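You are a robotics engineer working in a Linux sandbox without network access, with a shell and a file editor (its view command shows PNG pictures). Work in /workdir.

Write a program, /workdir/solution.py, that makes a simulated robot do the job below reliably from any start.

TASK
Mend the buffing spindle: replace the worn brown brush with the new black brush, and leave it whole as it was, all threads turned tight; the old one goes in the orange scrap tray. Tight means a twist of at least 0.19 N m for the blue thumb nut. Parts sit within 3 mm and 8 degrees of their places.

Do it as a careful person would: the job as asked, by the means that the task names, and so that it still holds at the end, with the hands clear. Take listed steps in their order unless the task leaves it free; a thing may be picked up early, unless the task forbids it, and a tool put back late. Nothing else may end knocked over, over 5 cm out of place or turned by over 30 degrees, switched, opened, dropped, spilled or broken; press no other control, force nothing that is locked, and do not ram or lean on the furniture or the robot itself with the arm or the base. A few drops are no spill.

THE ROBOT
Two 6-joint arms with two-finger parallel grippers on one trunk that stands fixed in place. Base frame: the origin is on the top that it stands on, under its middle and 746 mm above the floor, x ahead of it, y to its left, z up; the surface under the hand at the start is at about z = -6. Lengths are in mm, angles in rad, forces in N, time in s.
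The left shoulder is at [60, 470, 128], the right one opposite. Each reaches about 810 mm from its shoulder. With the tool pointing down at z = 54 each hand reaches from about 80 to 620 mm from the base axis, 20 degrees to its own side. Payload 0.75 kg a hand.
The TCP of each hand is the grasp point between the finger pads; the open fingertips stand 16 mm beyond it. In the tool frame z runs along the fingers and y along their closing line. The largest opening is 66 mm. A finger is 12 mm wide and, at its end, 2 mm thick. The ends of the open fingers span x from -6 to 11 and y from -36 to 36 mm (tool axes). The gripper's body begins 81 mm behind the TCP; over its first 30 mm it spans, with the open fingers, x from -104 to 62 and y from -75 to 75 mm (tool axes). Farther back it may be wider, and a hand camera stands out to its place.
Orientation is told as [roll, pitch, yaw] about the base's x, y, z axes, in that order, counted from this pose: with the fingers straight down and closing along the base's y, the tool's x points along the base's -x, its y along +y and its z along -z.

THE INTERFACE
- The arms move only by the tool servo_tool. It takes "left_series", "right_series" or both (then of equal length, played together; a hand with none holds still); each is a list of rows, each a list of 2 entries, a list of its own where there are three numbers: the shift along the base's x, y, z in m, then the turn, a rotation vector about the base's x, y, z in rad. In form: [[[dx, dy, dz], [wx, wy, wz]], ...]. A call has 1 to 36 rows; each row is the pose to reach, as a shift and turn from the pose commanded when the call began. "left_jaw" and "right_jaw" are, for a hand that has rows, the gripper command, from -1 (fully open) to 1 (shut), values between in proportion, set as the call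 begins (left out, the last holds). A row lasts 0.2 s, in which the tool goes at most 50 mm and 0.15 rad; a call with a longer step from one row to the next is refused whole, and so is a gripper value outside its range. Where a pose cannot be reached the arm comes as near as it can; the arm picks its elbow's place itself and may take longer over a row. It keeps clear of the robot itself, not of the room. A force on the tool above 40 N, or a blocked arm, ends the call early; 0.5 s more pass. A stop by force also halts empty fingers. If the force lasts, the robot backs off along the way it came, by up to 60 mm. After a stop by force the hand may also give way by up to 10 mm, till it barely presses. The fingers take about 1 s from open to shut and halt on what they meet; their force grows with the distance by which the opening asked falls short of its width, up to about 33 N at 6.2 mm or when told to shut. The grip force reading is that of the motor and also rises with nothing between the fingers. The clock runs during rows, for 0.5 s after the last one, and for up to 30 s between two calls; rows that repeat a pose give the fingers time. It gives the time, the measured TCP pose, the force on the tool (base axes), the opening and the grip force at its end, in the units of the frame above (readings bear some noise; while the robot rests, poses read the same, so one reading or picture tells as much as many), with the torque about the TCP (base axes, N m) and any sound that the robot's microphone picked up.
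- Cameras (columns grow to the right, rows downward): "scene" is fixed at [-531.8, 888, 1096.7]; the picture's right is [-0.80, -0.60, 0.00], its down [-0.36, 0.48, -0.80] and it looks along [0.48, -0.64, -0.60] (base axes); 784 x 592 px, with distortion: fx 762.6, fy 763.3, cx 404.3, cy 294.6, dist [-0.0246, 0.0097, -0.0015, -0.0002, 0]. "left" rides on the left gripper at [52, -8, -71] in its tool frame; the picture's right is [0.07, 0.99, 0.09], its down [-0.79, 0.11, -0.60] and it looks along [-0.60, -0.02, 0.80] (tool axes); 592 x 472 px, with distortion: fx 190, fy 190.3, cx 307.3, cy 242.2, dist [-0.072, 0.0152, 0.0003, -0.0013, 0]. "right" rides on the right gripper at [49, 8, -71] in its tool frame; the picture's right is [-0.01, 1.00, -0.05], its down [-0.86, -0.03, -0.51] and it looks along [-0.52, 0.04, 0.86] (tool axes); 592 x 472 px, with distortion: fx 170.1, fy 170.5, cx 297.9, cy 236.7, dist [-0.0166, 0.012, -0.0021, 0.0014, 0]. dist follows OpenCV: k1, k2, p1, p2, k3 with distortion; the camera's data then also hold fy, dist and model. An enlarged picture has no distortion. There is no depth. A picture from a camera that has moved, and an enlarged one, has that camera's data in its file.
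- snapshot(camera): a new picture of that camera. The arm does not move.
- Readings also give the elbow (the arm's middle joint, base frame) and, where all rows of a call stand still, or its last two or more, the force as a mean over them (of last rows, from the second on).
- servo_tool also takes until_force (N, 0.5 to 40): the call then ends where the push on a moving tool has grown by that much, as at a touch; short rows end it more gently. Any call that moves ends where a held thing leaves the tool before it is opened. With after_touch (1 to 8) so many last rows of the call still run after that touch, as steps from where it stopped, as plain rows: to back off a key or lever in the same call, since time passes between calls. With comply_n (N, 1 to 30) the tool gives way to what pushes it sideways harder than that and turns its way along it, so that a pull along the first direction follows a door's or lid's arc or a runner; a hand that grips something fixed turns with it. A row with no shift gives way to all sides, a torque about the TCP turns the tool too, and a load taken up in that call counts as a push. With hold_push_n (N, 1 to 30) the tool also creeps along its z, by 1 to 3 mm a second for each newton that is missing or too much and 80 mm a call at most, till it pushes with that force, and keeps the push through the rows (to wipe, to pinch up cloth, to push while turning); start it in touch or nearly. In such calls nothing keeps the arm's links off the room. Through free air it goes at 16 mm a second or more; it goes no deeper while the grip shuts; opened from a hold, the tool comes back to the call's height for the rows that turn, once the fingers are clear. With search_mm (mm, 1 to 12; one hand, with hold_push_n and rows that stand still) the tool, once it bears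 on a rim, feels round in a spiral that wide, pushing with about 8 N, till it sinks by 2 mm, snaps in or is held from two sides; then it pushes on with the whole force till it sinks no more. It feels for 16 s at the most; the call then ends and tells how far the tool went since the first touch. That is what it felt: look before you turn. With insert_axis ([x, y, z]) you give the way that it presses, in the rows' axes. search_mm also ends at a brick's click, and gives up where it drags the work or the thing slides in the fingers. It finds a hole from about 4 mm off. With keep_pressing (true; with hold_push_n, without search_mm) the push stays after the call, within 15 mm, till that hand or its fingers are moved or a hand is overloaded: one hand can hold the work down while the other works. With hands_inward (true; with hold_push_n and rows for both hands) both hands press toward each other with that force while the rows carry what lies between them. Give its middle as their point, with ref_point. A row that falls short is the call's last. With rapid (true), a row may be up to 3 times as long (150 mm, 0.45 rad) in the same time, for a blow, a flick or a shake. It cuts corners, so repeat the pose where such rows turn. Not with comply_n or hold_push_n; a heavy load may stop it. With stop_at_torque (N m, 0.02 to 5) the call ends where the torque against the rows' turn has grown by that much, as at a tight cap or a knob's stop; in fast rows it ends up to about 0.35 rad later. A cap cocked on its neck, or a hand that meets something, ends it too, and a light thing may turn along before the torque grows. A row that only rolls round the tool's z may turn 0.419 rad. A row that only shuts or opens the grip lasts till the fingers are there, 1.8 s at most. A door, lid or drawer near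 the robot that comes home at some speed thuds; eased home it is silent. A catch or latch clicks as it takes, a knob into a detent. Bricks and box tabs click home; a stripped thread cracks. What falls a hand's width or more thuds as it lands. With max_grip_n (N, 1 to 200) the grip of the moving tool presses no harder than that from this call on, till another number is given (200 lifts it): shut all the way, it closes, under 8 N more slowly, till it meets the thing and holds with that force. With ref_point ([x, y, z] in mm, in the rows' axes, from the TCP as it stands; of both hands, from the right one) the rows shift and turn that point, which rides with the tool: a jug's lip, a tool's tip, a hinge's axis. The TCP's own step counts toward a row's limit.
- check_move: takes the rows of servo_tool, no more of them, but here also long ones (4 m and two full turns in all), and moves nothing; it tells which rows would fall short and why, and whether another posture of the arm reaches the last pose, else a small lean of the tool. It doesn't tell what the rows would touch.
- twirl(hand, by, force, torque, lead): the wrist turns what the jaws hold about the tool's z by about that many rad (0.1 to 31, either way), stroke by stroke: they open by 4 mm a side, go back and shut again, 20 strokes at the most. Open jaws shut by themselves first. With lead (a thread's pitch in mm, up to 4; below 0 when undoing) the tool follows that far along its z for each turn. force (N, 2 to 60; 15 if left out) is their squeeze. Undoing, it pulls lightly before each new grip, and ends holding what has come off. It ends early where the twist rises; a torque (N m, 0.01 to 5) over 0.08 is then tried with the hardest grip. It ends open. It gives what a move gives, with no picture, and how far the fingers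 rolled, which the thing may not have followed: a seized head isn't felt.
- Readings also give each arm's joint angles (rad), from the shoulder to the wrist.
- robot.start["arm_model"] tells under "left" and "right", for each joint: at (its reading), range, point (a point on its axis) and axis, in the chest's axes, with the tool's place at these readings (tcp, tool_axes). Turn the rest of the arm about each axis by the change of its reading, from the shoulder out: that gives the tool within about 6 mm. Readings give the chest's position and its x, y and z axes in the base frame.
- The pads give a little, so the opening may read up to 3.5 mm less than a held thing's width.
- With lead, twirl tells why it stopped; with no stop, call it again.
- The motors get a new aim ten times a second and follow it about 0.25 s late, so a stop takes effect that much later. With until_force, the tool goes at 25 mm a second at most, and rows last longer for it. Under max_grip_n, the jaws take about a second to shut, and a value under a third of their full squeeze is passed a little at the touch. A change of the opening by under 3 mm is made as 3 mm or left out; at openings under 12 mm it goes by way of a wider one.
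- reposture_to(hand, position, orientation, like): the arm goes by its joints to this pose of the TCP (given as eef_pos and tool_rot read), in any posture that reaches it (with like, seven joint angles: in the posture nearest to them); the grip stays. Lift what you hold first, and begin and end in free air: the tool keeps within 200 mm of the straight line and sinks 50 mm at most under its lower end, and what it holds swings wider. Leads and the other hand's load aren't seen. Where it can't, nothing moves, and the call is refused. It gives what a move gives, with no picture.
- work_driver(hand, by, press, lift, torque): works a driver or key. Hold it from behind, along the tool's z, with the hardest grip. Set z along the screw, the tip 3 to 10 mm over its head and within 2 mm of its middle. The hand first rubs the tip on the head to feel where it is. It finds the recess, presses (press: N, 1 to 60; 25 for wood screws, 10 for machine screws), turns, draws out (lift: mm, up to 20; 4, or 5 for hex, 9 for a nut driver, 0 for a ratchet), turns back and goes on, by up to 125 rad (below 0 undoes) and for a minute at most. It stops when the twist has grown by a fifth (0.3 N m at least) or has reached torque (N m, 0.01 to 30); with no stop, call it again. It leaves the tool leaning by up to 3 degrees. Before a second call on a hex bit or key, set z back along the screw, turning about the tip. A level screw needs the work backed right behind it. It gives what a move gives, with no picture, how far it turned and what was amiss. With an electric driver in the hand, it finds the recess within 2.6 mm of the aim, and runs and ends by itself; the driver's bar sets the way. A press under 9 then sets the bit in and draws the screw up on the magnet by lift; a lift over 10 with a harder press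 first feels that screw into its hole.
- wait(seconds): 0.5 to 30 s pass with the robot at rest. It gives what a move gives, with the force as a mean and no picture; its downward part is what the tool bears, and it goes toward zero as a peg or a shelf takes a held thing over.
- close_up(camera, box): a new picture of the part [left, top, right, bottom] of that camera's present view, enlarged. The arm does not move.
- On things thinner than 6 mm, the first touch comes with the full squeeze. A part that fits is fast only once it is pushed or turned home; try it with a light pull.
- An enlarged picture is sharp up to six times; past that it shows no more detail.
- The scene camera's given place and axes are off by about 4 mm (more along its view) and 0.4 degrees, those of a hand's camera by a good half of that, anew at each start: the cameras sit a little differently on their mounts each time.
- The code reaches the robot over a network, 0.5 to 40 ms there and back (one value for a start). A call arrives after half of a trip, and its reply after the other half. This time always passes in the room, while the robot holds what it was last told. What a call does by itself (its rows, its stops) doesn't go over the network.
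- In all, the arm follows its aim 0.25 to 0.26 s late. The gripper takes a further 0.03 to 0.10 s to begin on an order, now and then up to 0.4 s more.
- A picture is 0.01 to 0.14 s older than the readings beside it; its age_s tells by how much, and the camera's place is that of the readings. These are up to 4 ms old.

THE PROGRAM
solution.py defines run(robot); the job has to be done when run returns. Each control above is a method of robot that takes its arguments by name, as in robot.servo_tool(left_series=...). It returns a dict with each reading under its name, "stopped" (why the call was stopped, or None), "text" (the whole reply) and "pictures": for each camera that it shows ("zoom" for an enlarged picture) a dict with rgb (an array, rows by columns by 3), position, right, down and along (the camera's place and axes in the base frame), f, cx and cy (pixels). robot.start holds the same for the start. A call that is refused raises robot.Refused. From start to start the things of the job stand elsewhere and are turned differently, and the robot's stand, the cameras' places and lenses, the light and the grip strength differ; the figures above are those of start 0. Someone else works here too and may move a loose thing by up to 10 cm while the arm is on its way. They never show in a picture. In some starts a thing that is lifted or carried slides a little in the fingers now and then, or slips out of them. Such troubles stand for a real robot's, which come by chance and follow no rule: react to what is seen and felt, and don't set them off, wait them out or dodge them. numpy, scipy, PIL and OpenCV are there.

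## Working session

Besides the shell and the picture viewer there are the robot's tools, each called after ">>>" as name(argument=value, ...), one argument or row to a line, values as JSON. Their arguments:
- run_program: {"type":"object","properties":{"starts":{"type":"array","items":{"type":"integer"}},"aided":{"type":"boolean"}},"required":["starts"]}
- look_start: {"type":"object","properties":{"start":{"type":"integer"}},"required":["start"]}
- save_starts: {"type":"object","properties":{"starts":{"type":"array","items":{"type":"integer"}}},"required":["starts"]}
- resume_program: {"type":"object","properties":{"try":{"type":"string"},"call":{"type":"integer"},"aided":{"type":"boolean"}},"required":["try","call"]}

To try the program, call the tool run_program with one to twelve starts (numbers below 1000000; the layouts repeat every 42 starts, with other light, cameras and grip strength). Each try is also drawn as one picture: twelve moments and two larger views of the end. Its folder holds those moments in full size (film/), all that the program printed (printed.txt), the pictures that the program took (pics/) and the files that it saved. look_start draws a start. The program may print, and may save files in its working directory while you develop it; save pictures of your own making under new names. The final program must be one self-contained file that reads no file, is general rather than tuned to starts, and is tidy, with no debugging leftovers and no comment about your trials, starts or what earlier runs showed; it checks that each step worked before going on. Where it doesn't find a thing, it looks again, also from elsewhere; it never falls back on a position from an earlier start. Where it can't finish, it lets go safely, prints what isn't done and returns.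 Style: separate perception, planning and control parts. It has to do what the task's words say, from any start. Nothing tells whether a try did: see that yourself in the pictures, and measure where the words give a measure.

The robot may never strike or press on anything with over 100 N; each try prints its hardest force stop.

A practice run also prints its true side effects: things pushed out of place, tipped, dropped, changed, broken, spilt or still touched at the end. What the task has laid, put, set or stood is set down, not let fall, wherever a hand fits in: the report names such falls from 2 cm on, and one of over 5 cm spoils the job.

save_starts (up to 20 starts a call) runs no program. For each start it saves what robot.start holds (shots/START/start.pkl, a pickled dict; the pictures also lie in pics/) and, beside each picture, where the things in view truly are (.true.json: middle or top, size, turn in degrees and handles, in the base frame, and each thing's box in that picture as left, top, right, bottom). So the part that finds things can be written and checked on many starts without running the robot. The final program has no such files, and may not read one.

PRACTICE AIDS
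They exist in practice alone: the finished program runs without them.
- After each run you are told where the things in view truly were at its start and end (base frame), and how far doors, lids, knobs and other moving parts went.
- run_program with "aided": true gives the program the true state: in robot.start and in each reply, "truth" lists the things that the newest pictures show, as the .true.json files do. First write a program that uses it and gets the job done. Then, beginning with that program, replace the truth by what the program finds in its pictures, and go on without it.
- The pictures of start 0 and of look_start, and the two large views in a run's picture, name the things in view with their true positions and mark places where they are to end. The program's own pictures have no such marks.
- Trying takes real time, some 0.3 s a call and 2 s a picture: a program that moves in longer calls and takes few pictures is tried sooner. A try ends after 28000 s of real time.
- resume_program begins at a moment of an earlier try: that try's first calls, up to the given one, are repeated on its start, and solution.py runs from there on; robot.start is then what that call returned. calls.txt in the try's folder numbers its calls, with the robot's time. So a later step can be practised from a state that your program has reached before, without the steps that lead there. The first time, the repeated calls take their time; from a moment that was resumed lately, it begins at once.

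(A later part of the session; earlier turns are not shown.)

```bash
cd /workdir && cat src/a_geometry.py src/b_views.py src/c_rims.py
```

```text
"""Mend the buffing spindle: swap the worn brush for the new one and tighten the thumb nut.

Lengths are in mm and angles in rad. Poses are 4x4 matrices in the base frame.
The file has five parts: geometry, perception, planning, control and the job itself.
"""
from contextlib import suppress
from dataclasses import dataclass
from functools import lru_cache

import cv2
import numpy as np
from scipy import ndimage
from scipy.optimize import least_squares
from scipy.sparse import coo_matrix
from scipy.sparse.csgraph import connected_components
from scipy.spatial.transform import Rotation

# ======================================================================================
# Geometry
# ======================================================================================

UP = np.array([0.0, 0.0, 1.0])
TOOL_DOWN = np.diag([-1.0, 1.0, -1.0])
JOINTS = [0, 1, 3, 4, 5, 6]  # the readings' third angle belongs to no joint
ROLL = np.eye(6)[5]
FINGERTIP = 16.0  # beyond the TCP
FULL_OPENING = 66.0
norm = np.linalg.norm


def turn(vector):
    return cv2.Rodrigues(np.asarray(vector, float))[0]


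def turn_vector(rotation):
    return Rotation.from_matrix(rotation).as_rotvec()


def swing(source, target):
    """The shortest rotation that takes one unit vector to another."""
    axis = np.cross(source, target)
    return turn(axis * np.arctan2(norm(axis), source @ target) / max(norm(axis), 1e-9))


def frame(position, rotation=np.eye(3)):
    left, _, right = np.linalg.svd(rotation)
    pose = np.eye(4)
    pose[:3, :3], pose[:3, 3] = left @ right, position
    return pose


def shifted(pose, shift):
    return frame(pose[:3, 3] + shift, pose[:3, :3])


def relative(pose, other):
    return np.linalg.solve(pose, other)


def apply(pose, points):
    return np.asarray(points) @ pose[:3, :3].T + pose[:3, 3]


def level_distance(points, other):
    return norm((points - other)[..., :2], axis=-1)


def tilt(pose):
    """The angle between a pose's z axis and the vertical."""
    return np.arcsin(min(1.0, norm(pose[:2, 2])))


def camera_pose(picture):
    return frame(picture["position"], np.array([picture[key] for key in ("right", "down", "along")]).T)


class Chain:
    """One arm's kinematics, with the errors of its encoders and of its camera's mount."""

    def __init__(self, start, hand):
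        model, chest = start["arm_model"][hand], np.array(start["chest position"])
        self.rest = np.array(model["at"])[JOINTS]
        self.limits = np.array(model["range"])[JOINTS]
        self.points = np.array(model["point"])[JOINTS] + chest
        self.axes = np.array(model["axis"])[JOINTS]
        self.axes /= norm(self.axes, axis=1, keepdims=True)
        self.shoulder = self.points[1]
        self.rest_tool = frame(model["tcp"] + chest, np.array(model["tool_axes"]).T)
        self.read_mount = relative(self.rest_tool, camera_pose(start["pictures"][hand]))
        self.mount = self.read_mount
        self.offsets = np.zeros(6)  # true angles less read angles

    def solve(self, angles):
        """The tool's pose, and each joint's axis and a point on it."""
        rotation, origin, axes, points = np.eye(3), np.zeros(3), [], []
        for axis, point, angle in zip(self.axes, self.points, angles - self.rest):
            axes.append(rotation @ axis)
            points.append(rotation @ point + origin)
            rotation = rotation @ turn(axis * angle)
            origin = points[-1] - rotation @ point
        return frame(origin, rotation) @ self.rest_tool, np.array(axes), np.array(points)

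    def forward(self, angles):
        return self.solve(angles)[0]

    def inverse(self, pose, seed):
        """The angles near the seed that bring the tool to a pose, or as near as it comes."""
        angles, lever = np.array(seed, float), 200.0
        for _ in range(40):
            tool, axes, points = self.solve(angles)
            error = np.r_[pose[:3, 3] - tool[:3, 3], lever * turn_vector(pose[:3, :3] @ tool[:3, :3].T)]
            if norm(error) < 0.005:
                break
            jacobian = np.c_[np.cross(axes, tool[:3, 3] - points), lever * axes].T
            step = np.linalg.solve(jacobian.T @ jacobian + 25 * np.eye(6), jacobian.T @ error)
            angles += step * min(1.0, 0.5 / norm(step))
            angles[2] = max(angles[2], self.limits[2, 0])
        return angles


# ======================================================================================
# Perception
# ======================================================================================


class View:
    """A hand camera's picture. Its pose follows from the arm's angles and present calibration."""

    def __init__(self, picture, chain, seed):
        self.rgb, self.chain = np.ascontiguousarray(picture["rgb"], np.uint8), chain
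        self.matrix = np.array([[picture["f"], 0, picture["cx"] - 0.5],
                                [0, picture.get("fy", picture["f"]), picture["cy"] - 0.5], [0, 0, 1]])
        self.distortion = np.array(picture.get("dist", np.zeros(5)), float)
        self.angles = chain.inverse(camera_pose(picture) @ np.linalg.inv(chain.read_mount), seed)

    @property
    def tool(self):
        return self.chain.forward(self.angles + self.chain.offsets)

    @property
    def camera(self):
        return self.tool @ self.chain.mount

    def normalised(self, pixels):
        pixels = np.asarray(pixels, float).reshape(-1, 1, 2)
        return cv2.undistortPoints(pixels, self.matrix, self.distortion).reshape(-1, 2)

    def rays(self, pixels):
        """The camera's place and the directions through the pixels."""
        camera, flat = self.camera, self.normalised(pixels)
        directions = np.c_[flat, np.ones(len(flat))] @ camera[:3, :3].T
        return camera[:3, 3], directions / norm(directions, axis=1, keepdims=True)

    def on_level(self, pixels, height):
        origin, directions = self.rays(pixels)
        return origin + directions * ((height - origin[2]) / np.minimum(directions[:, 2:], -1e-3))

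    def project(self, points):
        """The pixels of points; far outside the picture for those that the lens can't see."""
        local = apply(np.linalg.inv(self.camera), points)
        x, y = np.moveaxis(np.clip(local[..., :2] / np.maximum(local[..., 2:], 1.0), -9, 9), -1, 0)
        k1, k2, p1, p2, k3 = self.distortion
        r2 = x * x + y * y
        radial = np.where(r2 < 6, 1 + r2 * (k1 + r2 * (k2 + r2 * k3)), 3.0)
        bent = np.stack([x * radial + 2 * p1 * x * y + p2 * (r2 + 2 * x * x),
                         y * radial + 2 * p2 * x * y + p1 * (r2 + 2 * y * y)], -1)
        return bent * np.diag(self.matrix)[:2] + self.matrix[:2, 2]

    def inside(self, pixels, margin=2):
        return np.all((pixels >= margin) & (pixels < np.array(self.rgb.shape[1::-1]) - 1 - margin), -1)


def meeting_point(origins, directions):
    """The point nearest to a bundle of rays."""
    across = np.eye(3) - directions[:, :, None] * directions[:, None, :]
    return np.linalg.lstsq(across.sum(0), np.einsum("nij,nj->i", across, origins), rcond=None)[0]


def match_pair(first, second):
    """Index pairs of the features of two pictures that agree with one rigid motion."""
    (flat_a, words_a), (flat_b, words_b) = first, second
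    likeness = words_a @ words_b.T
    b, a = likeness.argmax(1), np.arange(len(words_a))
    second_best, best = np.sqrt(np.maximum(0, 2 - 2 * np.sort(likeness, 1)[:, -2:])).T
    moved = norm(flat_a - flat_b[b], axis=1) > 0.015  # the fingers ride with the camera
    keep = (likeness.argmax(0)[b] == a) & (best < 0.72 * second_best) & moved
    a, b = a[keep], b[keep]
    if len(a) >= 15:
        agree = cv2.findEssentialMat(flat_a[a], flat_b[b], np.eye(3), cv2.RANSAC, 0.999, 0.005)[1]
        if agree is not None and np.count_nonzero(agree) >= 12:
            return np.c_[a, b][agree.ravel() > 0]
    return np.zeros((0, 2), int)


def track_features(views):
    """Points seen in three or more views: their rough places, and each sighting's view, point and image."""
    sift, features = cv2.SIFT_create(1200, contrastThreshold=0.02, enable_precise_upscale=True), []
    for view in views:
        keys, words = sift.detectAndCompute(cv2.cvtColor(view.rgb, cv2.COLOR_RGB2GRAY), None)
        features.append((view.normalised([key.pt for key in keys]), np.sqrt(words / words.sum(1, keepdims=True))))
    counts = [len(flat) for flat, _ in features]
    firsts = np.cumsum([0] + counts)
    links = np.vstack([match_pair(features[i], features[j]) + firsts[[i, j]]
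                       for i in range(len(views)) for j in range(i)])
    labels = connected_components(coo_matrix((np.ones(len(links)), links.T), (firsts[-1],) * 2), False)[1]
    owner, flat = np.repeat(np.arange(len(views)), counts), np.vstack([flat for flat, _ in features])
    cameras, places, sightings = np.array([view.camera for view in views]), [], []
    for label in np.flatnonzero(np.bincount(labels) >= 3):
        track = np.flatnonzero(labels == label)
        track = track[np.bincount(owner[track])[owner[track]] == 1]
        seen_from = cameras[owner[track]]
        if len(track) < 3 or np.ptp(seen_from[:, :3, 3], axis=0).max() < 50:
            continue
        rays = np.einsum("nij,nj->ni", seen_from[:, :3, :3], np.c_[flat[track], np.ones(len(track))])
        place = meeting_point(seen_from[:, :3, 3], rays / norm(rays, axis=1, keepdims=True))
        if np.sum((place - seen_from[:, :3, 3]) * seen_from[:, :3, 2], 1).min() > 60:
            sightings += [(index, len(places)) for index in track]
            places.append(place)
    index, point = np.array(sightings, int).reshape(-1, 2).T
    return np.array(places), owner[index], point, flat[index]


def calibrate(chains, views):
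    """Fit encoder offsets and camera mounts so that all views agree (a bundle adjustment).

    Gives, for each chain, how uncertain the tilt of its tool remains.
    """
    places, seen_in, point, flat = track_features(views)
    if len(places) < 20:
        return np.ones(len(chains))
    spread = np.array(([0.02, 0.02, 0.02, 0.05, 0.05, 0.05] + [3.0] * 3 + [0.005] * 3) * len(chains)
                      + [0.001] * 6 * len(views))  # offsets and mount of each arm, then each view's encoder noise
    columns = np.array([np.r_[12 * chains.index(view.chain) + np.arange(12), 12 * len(chains) + 6 * i + np.arange(6)]
                        for i, view in enumerate(views)])
    errors, pixel = np.zeros(len(spread)), 1 / 200
    for step in range(24):
        cameras, motions = [], []
        for view, (offsets, mount, noise) in zip(views, errors[columns].reshape(-1, 3, 6)):
            view.chain.offsets = offsets
            view.chain.mount = view.chain.read_mount @ frame(mount[:3], turn(mount[3:]))
            tool, axes, points = view.chain.solve(view.angles + offsets + noise)
            cameras.append(tool @ view.chain.mount)
            by_joints = np.c_[np.cross(axes, cameras[-1][:3, 3] - points), axes].T
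            motions.append(np.c_[by_joints, np.kron(np.eye(2), cameras[-1][:3, :3]), by_joints])
        cameras, motions = np.array(cameras)[seen_in], np.array(motions)[seen_in]
        towards = places[point] - cameras[:, :3, 3]
        local = np.einsum("nji,nj->ni", cameras[:, :3, :3], towards)
        depth = np.maximum(local[:, 2:], 20)
        misses = (local[:, :2] / depth - flat) / pixel
        weight = 6 / (1 + np.sum(misses ** 2, 1) / max(0.5, 20 * 0.7 ** step) ** 2)[:, None, None]
        lens = np.concatenate([np.tile(np.eye(2), (len(flat), 1, 1)), -(local[:, :2] / depth)[:, :, None]], 2)
        by_place = lens @ cameras[:, :3, :3].transpose(0, 2, 1) / (depth[:, :, None] * pixel)
        by_error = np.concatenate([-by_place, np.cross(by_place, towards[:, None])], 2) @ motions
        error_rows, place_rows = (weight * by_error).transpose(0, 2, 1), (weight * by_place).transpose(0, 2, 1)

        # The normal equations, with the points eliminated.
        hessian, gradient = np.diag(spread ** -2.0), errors / spread ** 2
        mixed, place_gradient = np.zeros((len(places), len(errors), 3)), np.zeros((len(places), 3, 1))
        place_hessian = np.tile(np.eye(3) * 1e-4, (len(places), 1, 1))
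        for i, column in enumerate(columns):
            own = seen_in == i
            hessian[np.ix_(column, column)] += (error_rows[own] @ by_error[own]).sum(0)
            gradient[column] += np.einsum("nij,nj->i", error_rows[own], misses[own])
            mixed[np.ix_(point[own], column)] += error_rows[own] @ by_place[own]
            place_hessian[point[own]] += place_rows[own] @ by_place[own]
            place_gradient[point[own]] += place_rows[own] @ misses[own, :, None]
        place_inverse = np.linalg.inv(place_hessian)
        reduced = mixed @ place_inverse
        covariance = np.linalg.inv(hessian - np.tensordot(reduced, mixed, ((0, 2), (0, 2))))
        change = covariance @ ((reduced @ place_gradient).sum(0)[:, 0] - gradient)
        errors += change
        places -= np.clip((place_inverse @ (place_gradient + (change @ mixed)[:, :, None]))[:, :, 0], -100, 100)
    calibrate.dbg=(errors,covariance,np.bincount(seen_in[norm(misses,axis=1)<1],minlength=len(views)))
    return norm(np.sqrt(np.diag(covariance))[:12 * len(chains)].reshape(-1, 12)[:, 3:5], axis=1)


@dataclass(frozen=True)
class Shape:
    """A turned part at nominal size. Its pose is that of the middle of its top face, with z up."""

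    steps: tuple  # radius, and depths of top and bottom, of each cylinder
    rims: tuple  # radius, depth and half the bevel of each circular edge to look for


NUT = Shape(((16.6, 0, 11), (10, 11, 16)), ((16.55, 0, 0), (4.0, 0, 0), (16.55, 11, 0)))
HUB = Shape(((21.45, 0, 43),), ((21.45, 0.35, 0.35), (7.22, 0, 0), (21.8, 13, 0)))
FLANGE = Shape(((13.9, 0, 9.5), (20.6, 9.5, 13)), ((13.9, 0.35, 0.35), (6.08, 0, 0), (20.6, 9.85, 0.35)))
SPACER = Shape(((14.7, 0, 13.5), (22, 13.5, 18), (5, -73, 0)), ((14.7, 0.3, 0.3), (22.05, 13.7, 0.25)))


def sample(image, pixels):
    pixels = pixels.astype(np.float32)
    return cv2.remap(image, pixels[..., 0], pixels[..., 1], cv2.INTER_LINEAR)


def visible_rims(view, shape, size, pose):
    """Points on a part's edges that it doesn't hide itself, their outward directions and their bevels."""
    table = size * np.array([(radius * np.cos(angle), radius * np.sin(angle), -depth, bevel)
                             for radius, depth, bevel in shape.rims
                             for angle in np.linspace(0, 2 * np.pi, int(24 + 3 * radius), endpoint=False)])
    points, bevels = table[:, :3], table[:, 3]
    sight = relative(pose, view.camera)[:3, 3] - points
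    slope, seen = sight[:, :2] / np.maximum(sight[:, 2:], 1e-3), np.ones(len(points), bool)
    nearest = -np.sum(points[:, :2] * slope, 1) / (np.sum(slope ** 2, 1) + 1e-9)
    for radius, top, bottom in np.array(shape.steps) * size:
        rise = np.clip(nearest, np.maximum(-bottom - points[:, 2], 1.0), -top - points[:, 2])
        seen &= (rise < 0.9) | (norm(points[:, :2] + slope * rise[:, None], axis=1) > radius + 0.1)
    outward = points[seen] * [1, 1, 0]
    return points[seen], outward / norm(outward, axis=1, keepdims=True), bevels[seen]


def gradients(view, blur):
    smooth = cv2.GaussianBlur(np.sqrt(view.rgb.astype(np.float32) + 10), (0, 0), blur)
    return [cv2.Sobel(smooth, cv2.CV_32F, *order) * (blur / 8) for order in ((1, 0), (0, 1))]


def search_rims(view, shape, size, guess, reach):
    """Slide a part sideways from a guess to where its edges best run along those in the picture."""
    pixels_per_mm = view.matrix[0, 0] / relative(view.camera, guess)[2, 3]
    step = max(0.7, reach / 40)
    gx, gy = gradients(view, max(1.0, 0.3 * pixels_per_mm))
    field = np.dstack([(gx * gx - gy * gy).sum(2), 2 * (gx * gy).sum(2)]) / ((gx * gx + gy * gy).sum(2, keepdims=True) + 0.1)
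    field = cv2.GaussianBlur(field, (0, 0), max(0.5, 0.5 * step * pixels_per_mm))
    points, outward, _ = visible_rims(view, shape, size, guess)
    along = view.project(apply(guess, points + 0.1 * np.cross(UP, outward))) - view.project(apply(guess, points))
    doubled = 2 * np.arctan2(along[:, 0], -along[:, 1])
    shifts = np.mgrid[-reach:reach + step:step, -reach:reach + step:step, :1].reshape(3, -1).T
    found = sample(field, view.project(apply(guess, points + shifts[:, None])))
    scores = np.mean(found[..., 0] * np.cos(doubled) + found[..., 1] * np.sin(doubled), 1)
    return guess @ frame(shifts[scores.argmax()]), scores.max()


def fit_rims(view, shape, size, guess, reach=8.0, lean=0.01):
    """A part's pose from its edges in one view, and the share of the edges that were found.

    The part may lie within reach of the guess, and lean from it by about so many rad.
    """
    start, _ = search_rims(view, shape, size, guess, reach)
    pixels_per_mm = view.matrix[0, 0] / relative(view.camera, start)[2, 3]
    gx, gy = gradients(view, max(1.0, 0.2 * pixels_per_mm))
    posed = lambda change: start @ frame(change[:3], turn([*change[3:], 0]))
    change = np.zeros(5)
    for window in (2.5, 2.0, 1.5, 1.2, 0.9, 0.9):
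        pose, steps = posed(change), np.linspace(-1, 1, 41)
        points, outward, bevels = visible_rims(view, shape, size, pose)
        pixels = view.project(apply(pose, points[:, None] + window * steps[:, None] * outward[:, None]))
        across = pixels[:, -1] - pixels[:, 0]
        nx, ny = (across / (norm(across, axis=1, keepdims=True) + 1e-9)).T[:, :, None, None]
        ex, ey = sample(gx, pixels), sample(gy, pixels)
        strength = norm(ex * nx + ey * ny, axis=2) - 0.5 * norm(ey * nx - ex * ny, axis=2)
        strength[strength < ndimage.maximum_filter1d(strength, 3, axis=1, mode="constant", cval=np.inf)] = 0
        best = np.argmax(strength * np.exp(-steps ** 2), 1)
        edges = pixels[np.arange(len(points)), best]
        used = (strength.max(1) > 0.12) & view.inside(edges)
        if used.sum() < 20:
            return pose, 0.0
        origin, rays = view.rays(edges[used])
        sides = np.outer([-1, 1], bevels[used]) * (window < 2)  # either border of a bevel may show

        def misses(change):
            pose = posed(change)
            eye, sight = apply(np.linalg.inv(pose), origin), rays @ pose[:3, :3]
            hits = eye[:2] + sight[:, :2] * ((points[used, 2] - sides - eye[2]) / sight[:, 2])[..., None]
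            inner, outer = norm(hits, axis=2) - norm(points[used, :2], axis=1) - sides
            return np.where(np.abs(inner) < np.abs(outer), inner, outer)

        def cost(change):
            miss = misses(change) / (0.3 * window)
            return np.r_[np.sign(miss) * np.sqrt(np.log1p(miss ** 2)), 3 * change[3:] / lean, change[2] / 5]

        change = least_squares(cost, change, x_scale=[1, 1, 1, 0.05, 0.05], max_nfev=12).x
    fit_rims.dbg=(edges[used],misses(change),points[used])
    return posed(change), np.sum(np.abs(misses(change)) < 0.5) / len(points)


def fit_part(view, shape, size, guess, reach, upright):
    """Like fit_rims, also from other heights and, unless the part must be upright, from other leans."""
    starts = [shifted(guess, UP * rise) for rise in (0, -11, 11)]
    if not upright:
        starts += [guess @ frame(np.zeros(3), turn(turn(UP * angle) @ [0.26, 0, 0])) for angle in np.arange(6) * np.pi / 3]
    best = guess, 0.0
    for start in starts:
        if best[1] < 0.82:
            best = max(best, fit_rims(view, shape, size, start, reach, 0.05 if upright else 0.15), key=lambda fit: fit[1])
    return best


def ray_gap(origin, through, point):
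    """How far a point lies off a line of sight."""
    return norm(np.cross(point - origin, through - origin), axis=-1) / norm(through - origin, axis=-1)


def triangulate(views, poses):
    """Join a part's poses from several views. Gives its pose, its size against the one assumed, and the rays' gap."""
    origins = np.array([view.camera[:3, 3] for view in views])
    rays = np.array(poses)[:, :3, 3] - origins
    lengths = norm(rays, axis=1)
    place = meeting_point(origins, rays / lengths[:, None])
    axis = np.sum(poses, 0)[:3, 2]
    gap = ray_gap(origins, origins + rays, place).sum()
    return frame(place, swing(UP, axis / norm(axis))), np.mean(norm(place - origins, axis=1) / lengths), gap
```

```bash
cd /workdir && cat src/d_colours.py src/e_planning.py
```

```text
CELL = 2.5
GRID = np.moveaxis(np.mgrid[40:580:CELL, -500:500:CELL, :1], 0, -1)[:, :, 0]  # the bench, cell by cell
WORK_AREA = (GRID[..., 0] > 100) & (GRID[..., 0] < 475) & (np.abs(GRID[..., 1]) < 420)


@lru_cache(32)
def colours(view):
    """Masks of the colours that matter. The bench's own colour gives the white balance."""
    pixels = view.project(GRID[WORK_AREA][::11])
    bench = sample(view.rgb, pixels[view.inside(pixels)][None])[0].astype(float)
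    bench = np.median(bench[bench.sum(1) >= 0.6 * np.percentile(bench.sum(1), 85)], 0)
    logs = np.log((cv2.GaussianBlur(view.rgb, (0, 0), 0.8) + 8.0) / (bench + 8))
    red, blue, light = logs[..., 0] - logs[..., 1], logs[..., 2] - logs[..., 1], logs.max(2)
    return {"bench": (np.abs(red) < 0.07) & (np.abs(blue) < 0.08) & (light > -0.6) & (light < 0.3),
            "blue": (blue - red > 0.45) & (blue > 0.25),
            "red": (red > 0.33) & (blue > -0.3 * red),
            "orange": (red > 0.28) & (blue < -0.3 * red) & (light > -0.9),
            "tan": (red > 0.03) & (red < 0.32) & (blue < -0.08) & (light > -0.4),
            "brown": (red > 0.1) & (red < 0.33) & (blue < -0.01) & (light < -0.15),
            "black": (light < -0.85) & (red - blue < 0.2),
            "busy": ndimage.morphological_gradient(light, 5) > 0.15}


def from_above(views, colour, height):
    """For each cell at a height, the share of the views that show a colour there."""
    votes, voters = 0.0, 0.3
    for view in views:
        pixels = view.project(GRID + height * UP)
        votes = votes + sample(colours(view)[colour].astype(np.float32), pixels)
        voters = voters + view.inside(pixels)
    return votes / voters


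def ring_mean(image, inner, outer):
    half = int(outer / CELL)
    radius = CELL * norm(np.mgrid[-half:half + 1, -half:half + 1], axis=0)
    ring = (radius >= inner) & (radius <= outer)
    return cv2.filter2D(image, -1, ring / ring.sum(), borderType=cv2.BORDER_CONSTANT)


def spot_marks(views, marks, level, area, count=1):
    """The likeliest places of a thing that stands at a level, from its coloured rings (colour, height, radii)."""
    score = area.astype(float)
    for colour, height, inner, outer in marks:
        score *= np.maximum(0, ring_mean(from_above(views, colour, level + height), inner, outer)) ** (1 / len(marks))
    score, places = cv2.GaussianBlur(score, (0, 0), 1.5), []
    while len(places) < count and score.max() > 0.08:
        places.append(GRID[np.unravel_index(score.argmax(), score.shape)])
        spot_marks.dbg.append(round(score.max(),2))
        score[norm(GRID - places[-1], axis=2) < 40] = 0
    return [place + level * UP for place in places]
spot_marks.dbg=[]


def free_room(views, level):
    """For each cell, its distance from the nearest thing on the bench."""
    bare = from_above(views, "bench", level) / (1.05 - from_above(views, "black", level))
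    return CELL * ndimage.distance_transform_edt(cv2.GaussianBlur(bare, (0, 0), 1) > 0.45)


# ======================================================================================
# Planning
# ======================================================================================

# Poses of the left hand (x, y, z, heading, lean, spin) that show the bench and the leaflet from many sides.
SURVEY = [(310, 130, 270, 0.1, 0.0, 0.0), (200, 40, 260, 0.0, 0.0, 0.1), (290, 60, 230, -0.2, 0.5, 0.0),
          (290, 40, 270, -0.2, 0.7, 1.4), (300, 110, 280, -0.4, 0.7, -1.5), (190, 150, 220, -0.4, 0.5, -0.7),
          (190, 210, 310, -0.4, 0.0, 0.0), (200, 320, 220, -0.7, 0.3, 0.0), (300, 250, 300, -0.7, 0.7, 1.5),
          (310, 280, 230, -0.8, 0.6, -1.0), (320, 310, 280, -0.6, -0.1, 0.0)]
RESTING = (240, 370, 290, -0.5, 0.0, 0.0)
LEANS = np.arange(0, 0.61, 0.05)
BENT_ELBOW = 0.45  # a straighter arm can't correct its reach


def side_pose(side, x, y, z, heading, lean, spin):
    """A pose given for the left hand, mirrored if it is for the right."""
    rotation = Rotation.from_euler("ZYZ", [side * heading, -lean, side * spin]).as_matrix()
    return frame([x, side * y, z], rotation @ TOOL_DOWN)


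def outward(chain, position):
    """The level direction from the shoulder to a position."""
    away = (position - chain.shoulder) * [1, 1, 0]
    return away / norm(away)


def facing(chain, position, lean=0.0, spin=0.0):
    """The tool down with its camera towards the shoulder, then leant outwards and rolled anticlockwise."""
    x, y, _ = outward(chain, position)
    return side_pose(1, *position, np.arctan2(y, x), lean, spin)


def reaches(chain, pose):
    angles = chain.inverse(pose, chain.rest * (1 - ROLL))
    room = (angles - chain.offsets)[:, None] - chain.limits
    return (norm(chain.forward(angles) - pose) < 0.1 and angles[2] > BENT_ELBOW
            and room[:, 0].min() > 0.05 and room[:, 1].max() < -0.05)


def least_lean(chain, position):
    """How far the tool has to lean outwards to reach a position."""
    return next((lean for lean in LEANS if reaches(chain, facing(chain, position, lean))), LEANS[-1])


def within_reach(chain, pose, pivot):
    """A pose, leant outwards about a point as far as is needed to reach it."""
    axis = np.cross(outward(chain, pivot), UP)
    poses = [frame(pivot, turn(axis * lean)) @ shifted(pose, -pivot) for lean in LEANS]
    return next((pose for pose in poses if reaches(chain, pose)), poses[-1])


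def clears(pose, tip):
    """Whether the gripper's body stays off the spindle's shaft."""
    x, y, z = apply(np.linalg.inv(pose), tip).T
    return z > -60 or not (-130 < x < 95 and abs(y) < 100)


def plan_grip(chain, part_pose, bite, lean, tip):
    """A tool pose that grips a part from above, with the fingertips so deep and leaning at least so far."""
    top = part_pose[:3, 3]
    for angle in LEANS[LEANS >= lean]:
        for spin in (0, 0.8, -0.8, 1.6, -1.6, 2.4, -2.4):
            rotation = part_pose[:3, :3] @ turn(UP * spin) @ facing(chain, top, angle)[:3, :3]
            fingertips = top - part_pose[:3, 2] * (bite - 6 * np.sin(angle))
            pose = frame(fingertips, rotation) @ frame([-0.5 * bite * np.sin(angle), 0, -FINGERTIP])
            if clears(pose, tip) and reaches(chain, shifted(pose, 25 * UP)):
                return pose
    return None


def plan_release(chain, held, top):
    """The tool pose that stands a held part upright with its top at a position."""
    rotation = facing(chain, top)[:3, :3]
    rotation = swing(rotation @ held[:3, 2], UP) @ rotation
    return frame(top - rotation @ held[:3, 3], rotation)


def plan_peek(chain, position, height):
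    """A pose from which the camera sees a position past what the hand holds."""
    rotation = facing(chain, position, 0.0, -1.3)[:3, :3]
    tcp = np.r_[position[:2], height] - rotation @ [25, 100, 0]
    return within_reach(chain, frame(tcp, rotation), tcp)


def plan_overlook(chain, position, bearing=0.0):
    """A high pose from which the camera sees a place on the bench between the open fingers."""
    rotation = facing(chain, position, 0.0, bearing)[:3, :3]
    tcp = np.r_[position[:2], 260] + 85 * rotation[:, 0]
    tcp[0] = np.clip(tcp[0], 170, 380)
    return within_reach(chain, frame(tcp, rotation), tcp)


def plan_hover(chain, top, tip):
    """A pose over a part from which the hand can roll freely and see it closely."""
    gap = level_distance(top, tip)
    height = max(top[2] + 48, tip[2] + 30 if gap < 115 else tip[2] - 55 if gap < 160 else -np.inf)
    return within_reach(chain, facing(chain, np.r_[top[:2], height]), top)


def plan_spot(room, chains, radius, tip, things):
    """A free place on the bench that the arms reach, clear of the spindle and of things (position, radius)."""
    clearance = np.min([room] + [level_distance(GRID, place) - extent for place, extent in things], 0) - radius
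    from_spindle = level_distance(GRID, tip)
    score = np.minimum(clearance, 45) + 3 * np.minimum(clearance - 12, 0) - 0.02 * from_spindle
    score += 0.7 * np.minimum(from_spindle - 165, 0) + 0.7 * np.minimum(norm(GRID, axis=2) - 185, 0)
    for chain in chains:
        reach = level_distance(GRID, chain.shoulder)
        score += 0.5 * np.minimum(560 - reach, 0) + 3 * np.minimum(610 - reach, 0) + np.minimum(reach - 270, 0)
    score[~WORK_AREA | (GRID[..., 0] > 390)] = -np.inf
    return GRID[np.unravel_index(score.argmax(), score.shape)]
```

```bash
cd /workdir && cat src/f_control.py
```

```text
# ======================================================================================
# Control
# ======================================================================================


class Trouble(Exception):
    """A step didn't work."""


class Arm:
    """Moves one arm in calibrated coordinates and keeps track of what it has been told."""

    FRICTION = np.array([0.0, 0.010, 0.0, 0.0, 0.0, 0.0])  # the shoulder trails its aim by this much
    SHIVER = 0.06 * np.array([1, 0, -1, 0])  # small rolls of the wrist free the other joints

    def __init__(self, robot, hand):
        self.robot, self.hand, self.chain = robot, hand, Chain(robot.start, hand)
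        self.side = np.sign(self.chain.shoulder[1])
        self.lens = View(robot.start["pictures"][hand], self.chain, self.chain.rest)
        self.read(robot.start)
        self.forget_aim()

    def call(self, name, **arguments):
        try:
            return getattr(self.robot, name)(**arguments)
        except self.robot.Refused as refusal:
            raise Trouble(f"{name} was refused: {refusal}") from None

    def read(self, reply):
        get = lambda name: np.array(reply[f"{self.hand}_{name}"])
        pose = frame(get("eef_pos"), Rotation.from_euler("xyz", get("tool_rot")).as_matrix() @ TOOL_DOWN)
        self.reading = self.chain.inverse(pose, get("joint angles")[JOINTS])
        self.width, self.lift_force, self.twist = float(get("width")), get("wrist_force")[2], get("moment")[2]

    @property
    def angles(self):
        return self.reading + self.chain.offsets

    @property
    def tool(self):
        return self.chain.forward(self.angles)

    @property
    def tcp(self):
        return self.tool[:3, 3]

    def forget_aim(self):
        self.aim, self.trail, self.aim_known = self.reading.copy(), np.zeros(6), False

    def regain_aim(self):
        """At first and after a stop, the robot's aim is known only roughly. This sets it anew, in free air."""
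        if not self.aim_known:
            pose = self.chain.forward(self.aim)
            orientation = Rotation.from_matrix(pose[:3, :3] @ TOOL_DOWN).as_euler("xyz")
            with suppress(Trouble):
                self.read(self.call("reposture_to", hand=self.hand, position=pose[:3, 3].tolist(),
                                    orientation=orientation.tolist(), like=np.insert(self.aim, 2, 0).tolist()))
                self.aim_known = True

    def play(self, aims, **options):
        """Send joint aims as rows. Gives False if they ended at the torque that was asked for."""
        for first in range(0, len(aims), 36):
            batch, origin = aims[first:first + 36], self.chain.forward(self.aim)
            rows = [[((pose - origin)[:3, 3] / 1000).tolist(), turn_vector(pose[:3, :3] @ origin[:3, :3].T).tolist()]
                    for pose in map(self.chain.forward, batch)]
            reply = self.call("servo_tool", **{f"{self.hand}_series": rows}, **options)
            self.read(reply)
            self.aim = np.array(batch[-1])
            if reply["stopped"] or "commanded pose" in reply["text"] or "out of reach" in reply["text"]:
                self.forget_aim()
            if reply["stopped"] and "stop_at_torque" in options and "torque" in reply["stopped"]:
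                return False
            if reply["stopped"]:
                raise Trouble(reply["stopped"])
        return True

    def line(self, goal, step):
        """Joint angles along the straight way to a pose."""
        start = self.tool
        shift, rotation = (goal - start)[:3, 3], turn_vector(goal[:3, :3] @ start[:3, :3].T)
        path, count = [self.angles], int(max(norm(shift) / step, norm(rotation) / 0.08)) + 1
        for share in np.arange(1, count + 1) / count:
            pose = frame(start[:3, 3] + share * shift, turn(share * rotation) @ start[:3, :3])
            path.append(self.chain.inverse(pose, path[-1]))
        return path[1:]

    def move(self, goal, step=25.0, linger=2, shiver=False):
        """Go straight to a pose, with the aims leading by what the joints now trail."""
        path = self.line(goal, step)
        offset, last, aims = self.aim - self.trail - self.angles, self.angles, []
        for row, angles in enumerate(path + path[-1:] * linger, -len(path) - linger):
            self.trail = np.clip(self.trail + (angles - last) * self.FRICTION / 0.003, -self.FRICTION, self.FRICTION)
            aims.append(angles + self.trail + offset + shiver * ROLL * self.SHIVER[row % 4])
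            last = angles
        self.play(aims)
        self.trail = np.clip(self.aim - offset - self.angles, -self.FRICTION, self.FRICTION)

    def rise_to(self, height, over=None, step=25.0):
        """Go to a height over the present pose or another, leaning if the reach needs it."""
        pose = self.tool if over is None else over
        high = shifted(pose, UP * (height - pose[2, 3]))
        self.move(within_reach(self.chain, high, high[:3, 3]), step, linger=0)

    def travel(self, goal, height):
        """Go to a pose, by way of a safe height if it is far."""
        if level_distance(goal[:3, 3], self.tcp) > 25:
            for pose in (self.tool, goal):
                if pose[2, 3] < height - 4:
                    self.rise_to(height, pose)
        self.move(goal)

    def settle(self, goal, tolerance=0.7):
        """Go to a pose in free air and correct until the readings agree with it."""
        for _ in range(6):
            self.move(goal, 12, linger=7, shiver=True)
            miss = self.tool - goal
            if norm(miss[:3, 3] * [1, 1, 0.35]) < tolerance and norm(miss[:3, 2]) < 0.012 * tolerance:
                return

    def slide(self, shift, step=2.5, spin=0.0):
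        """Move slowly from where the tool is. Gives the way that it made."""
        start = self.tool
        self.move(frame(start[:3, 3] + shift, turn(UP * spin) @ start[:3, :3]), step, linger=4, shiver=True)
        return (self.tool - start)[:3, 3]

    def lift(self, goal):
        """Rise slowly to a position straight above."""
        for _ in range(8):
            way = goal - self.tcp
            if way[2] > 4:
                self.slide(np.minimum(way, 30), step=4)

    def lower(self, goal, free_way=(0, 0)):
        """Sink to a position straight below, faster between two heights, or until something bears the tool."""
        behind, free_force = 0.0, np.inf
        while self.tcp[2] > goal[2] + 0.5:
            way, height = goal - self.tcp, self.tcp[2]
            asked = np.clip(height - free_way[0], 2.5, 7) if height < free_way[1] else 2.5
            made = -self.slide(np.r_[np.clip(0.6 * way[:2], -1, 1) * (behind < 2), -asked])[2]
            if made > 0.45 * asked:
                behind, free_force = 0.0, np.clip(self.lift_force, 1, 6)
            behind += asked - made
            if behind > 11 or (behind > 3.5 and made < 0.45 * asked and self.lift_force > free_force + 4):
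                eased = self.line(shifted(self.tool, UP * behind), np.inf)[-1] - self.angles
                self.play([self.aim + eased - self.trail])
                self.trail = np.zeros(6)
                return

    def roll(self, spin, **options):
        """Turn the last joint alone, to so far anticlockwise from its middle."""
        change = self.side * spin - self.aim[5]
        count = int(abs(change) / 0.4) + 1
        return self.play([self.aim + ROLL * change * (row + 1) / count for row in range(count)], **options)

    def set_jaws(self, width):
        self.play([self.aim] * 2, **{f"{self.hand}_jaw": float(np.clip(1 - 2 * width / FULL_OPENING, -1, 1))})

    def look(self):
        return View(self.call("snapshot", camera=self.hand)["pictures"][self.hand], self.chain, self.reading)

    def look_at(self, point, radius):
        """An enlarged picture of what lies within a radius of a point."""
        self.lens.angles = self.reading
        size = np.array(self.lens.rgb.shape[1::-1])
        pixels = self.lens.project(point + radius * np.vstack([np.eye(3), -np.eye(3)]) @ self.lens.camera[:3, :3].T)
        extent = size * np.clip(np.max(np.ptp(pixels, axis=0) / size), 1 / 6, 0.99)
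        corner = np.clip((pixels.min(0) + pixels.max(0) - extent) / 2, 0, size - 1 - extent)
        reply = self.call("close_up", camera=self.hand, box=np.r_[corner, corner + extent].astype(int).tolist())
        return View(reply["pictures"]["zoom"], self.chain, self.reading)
```

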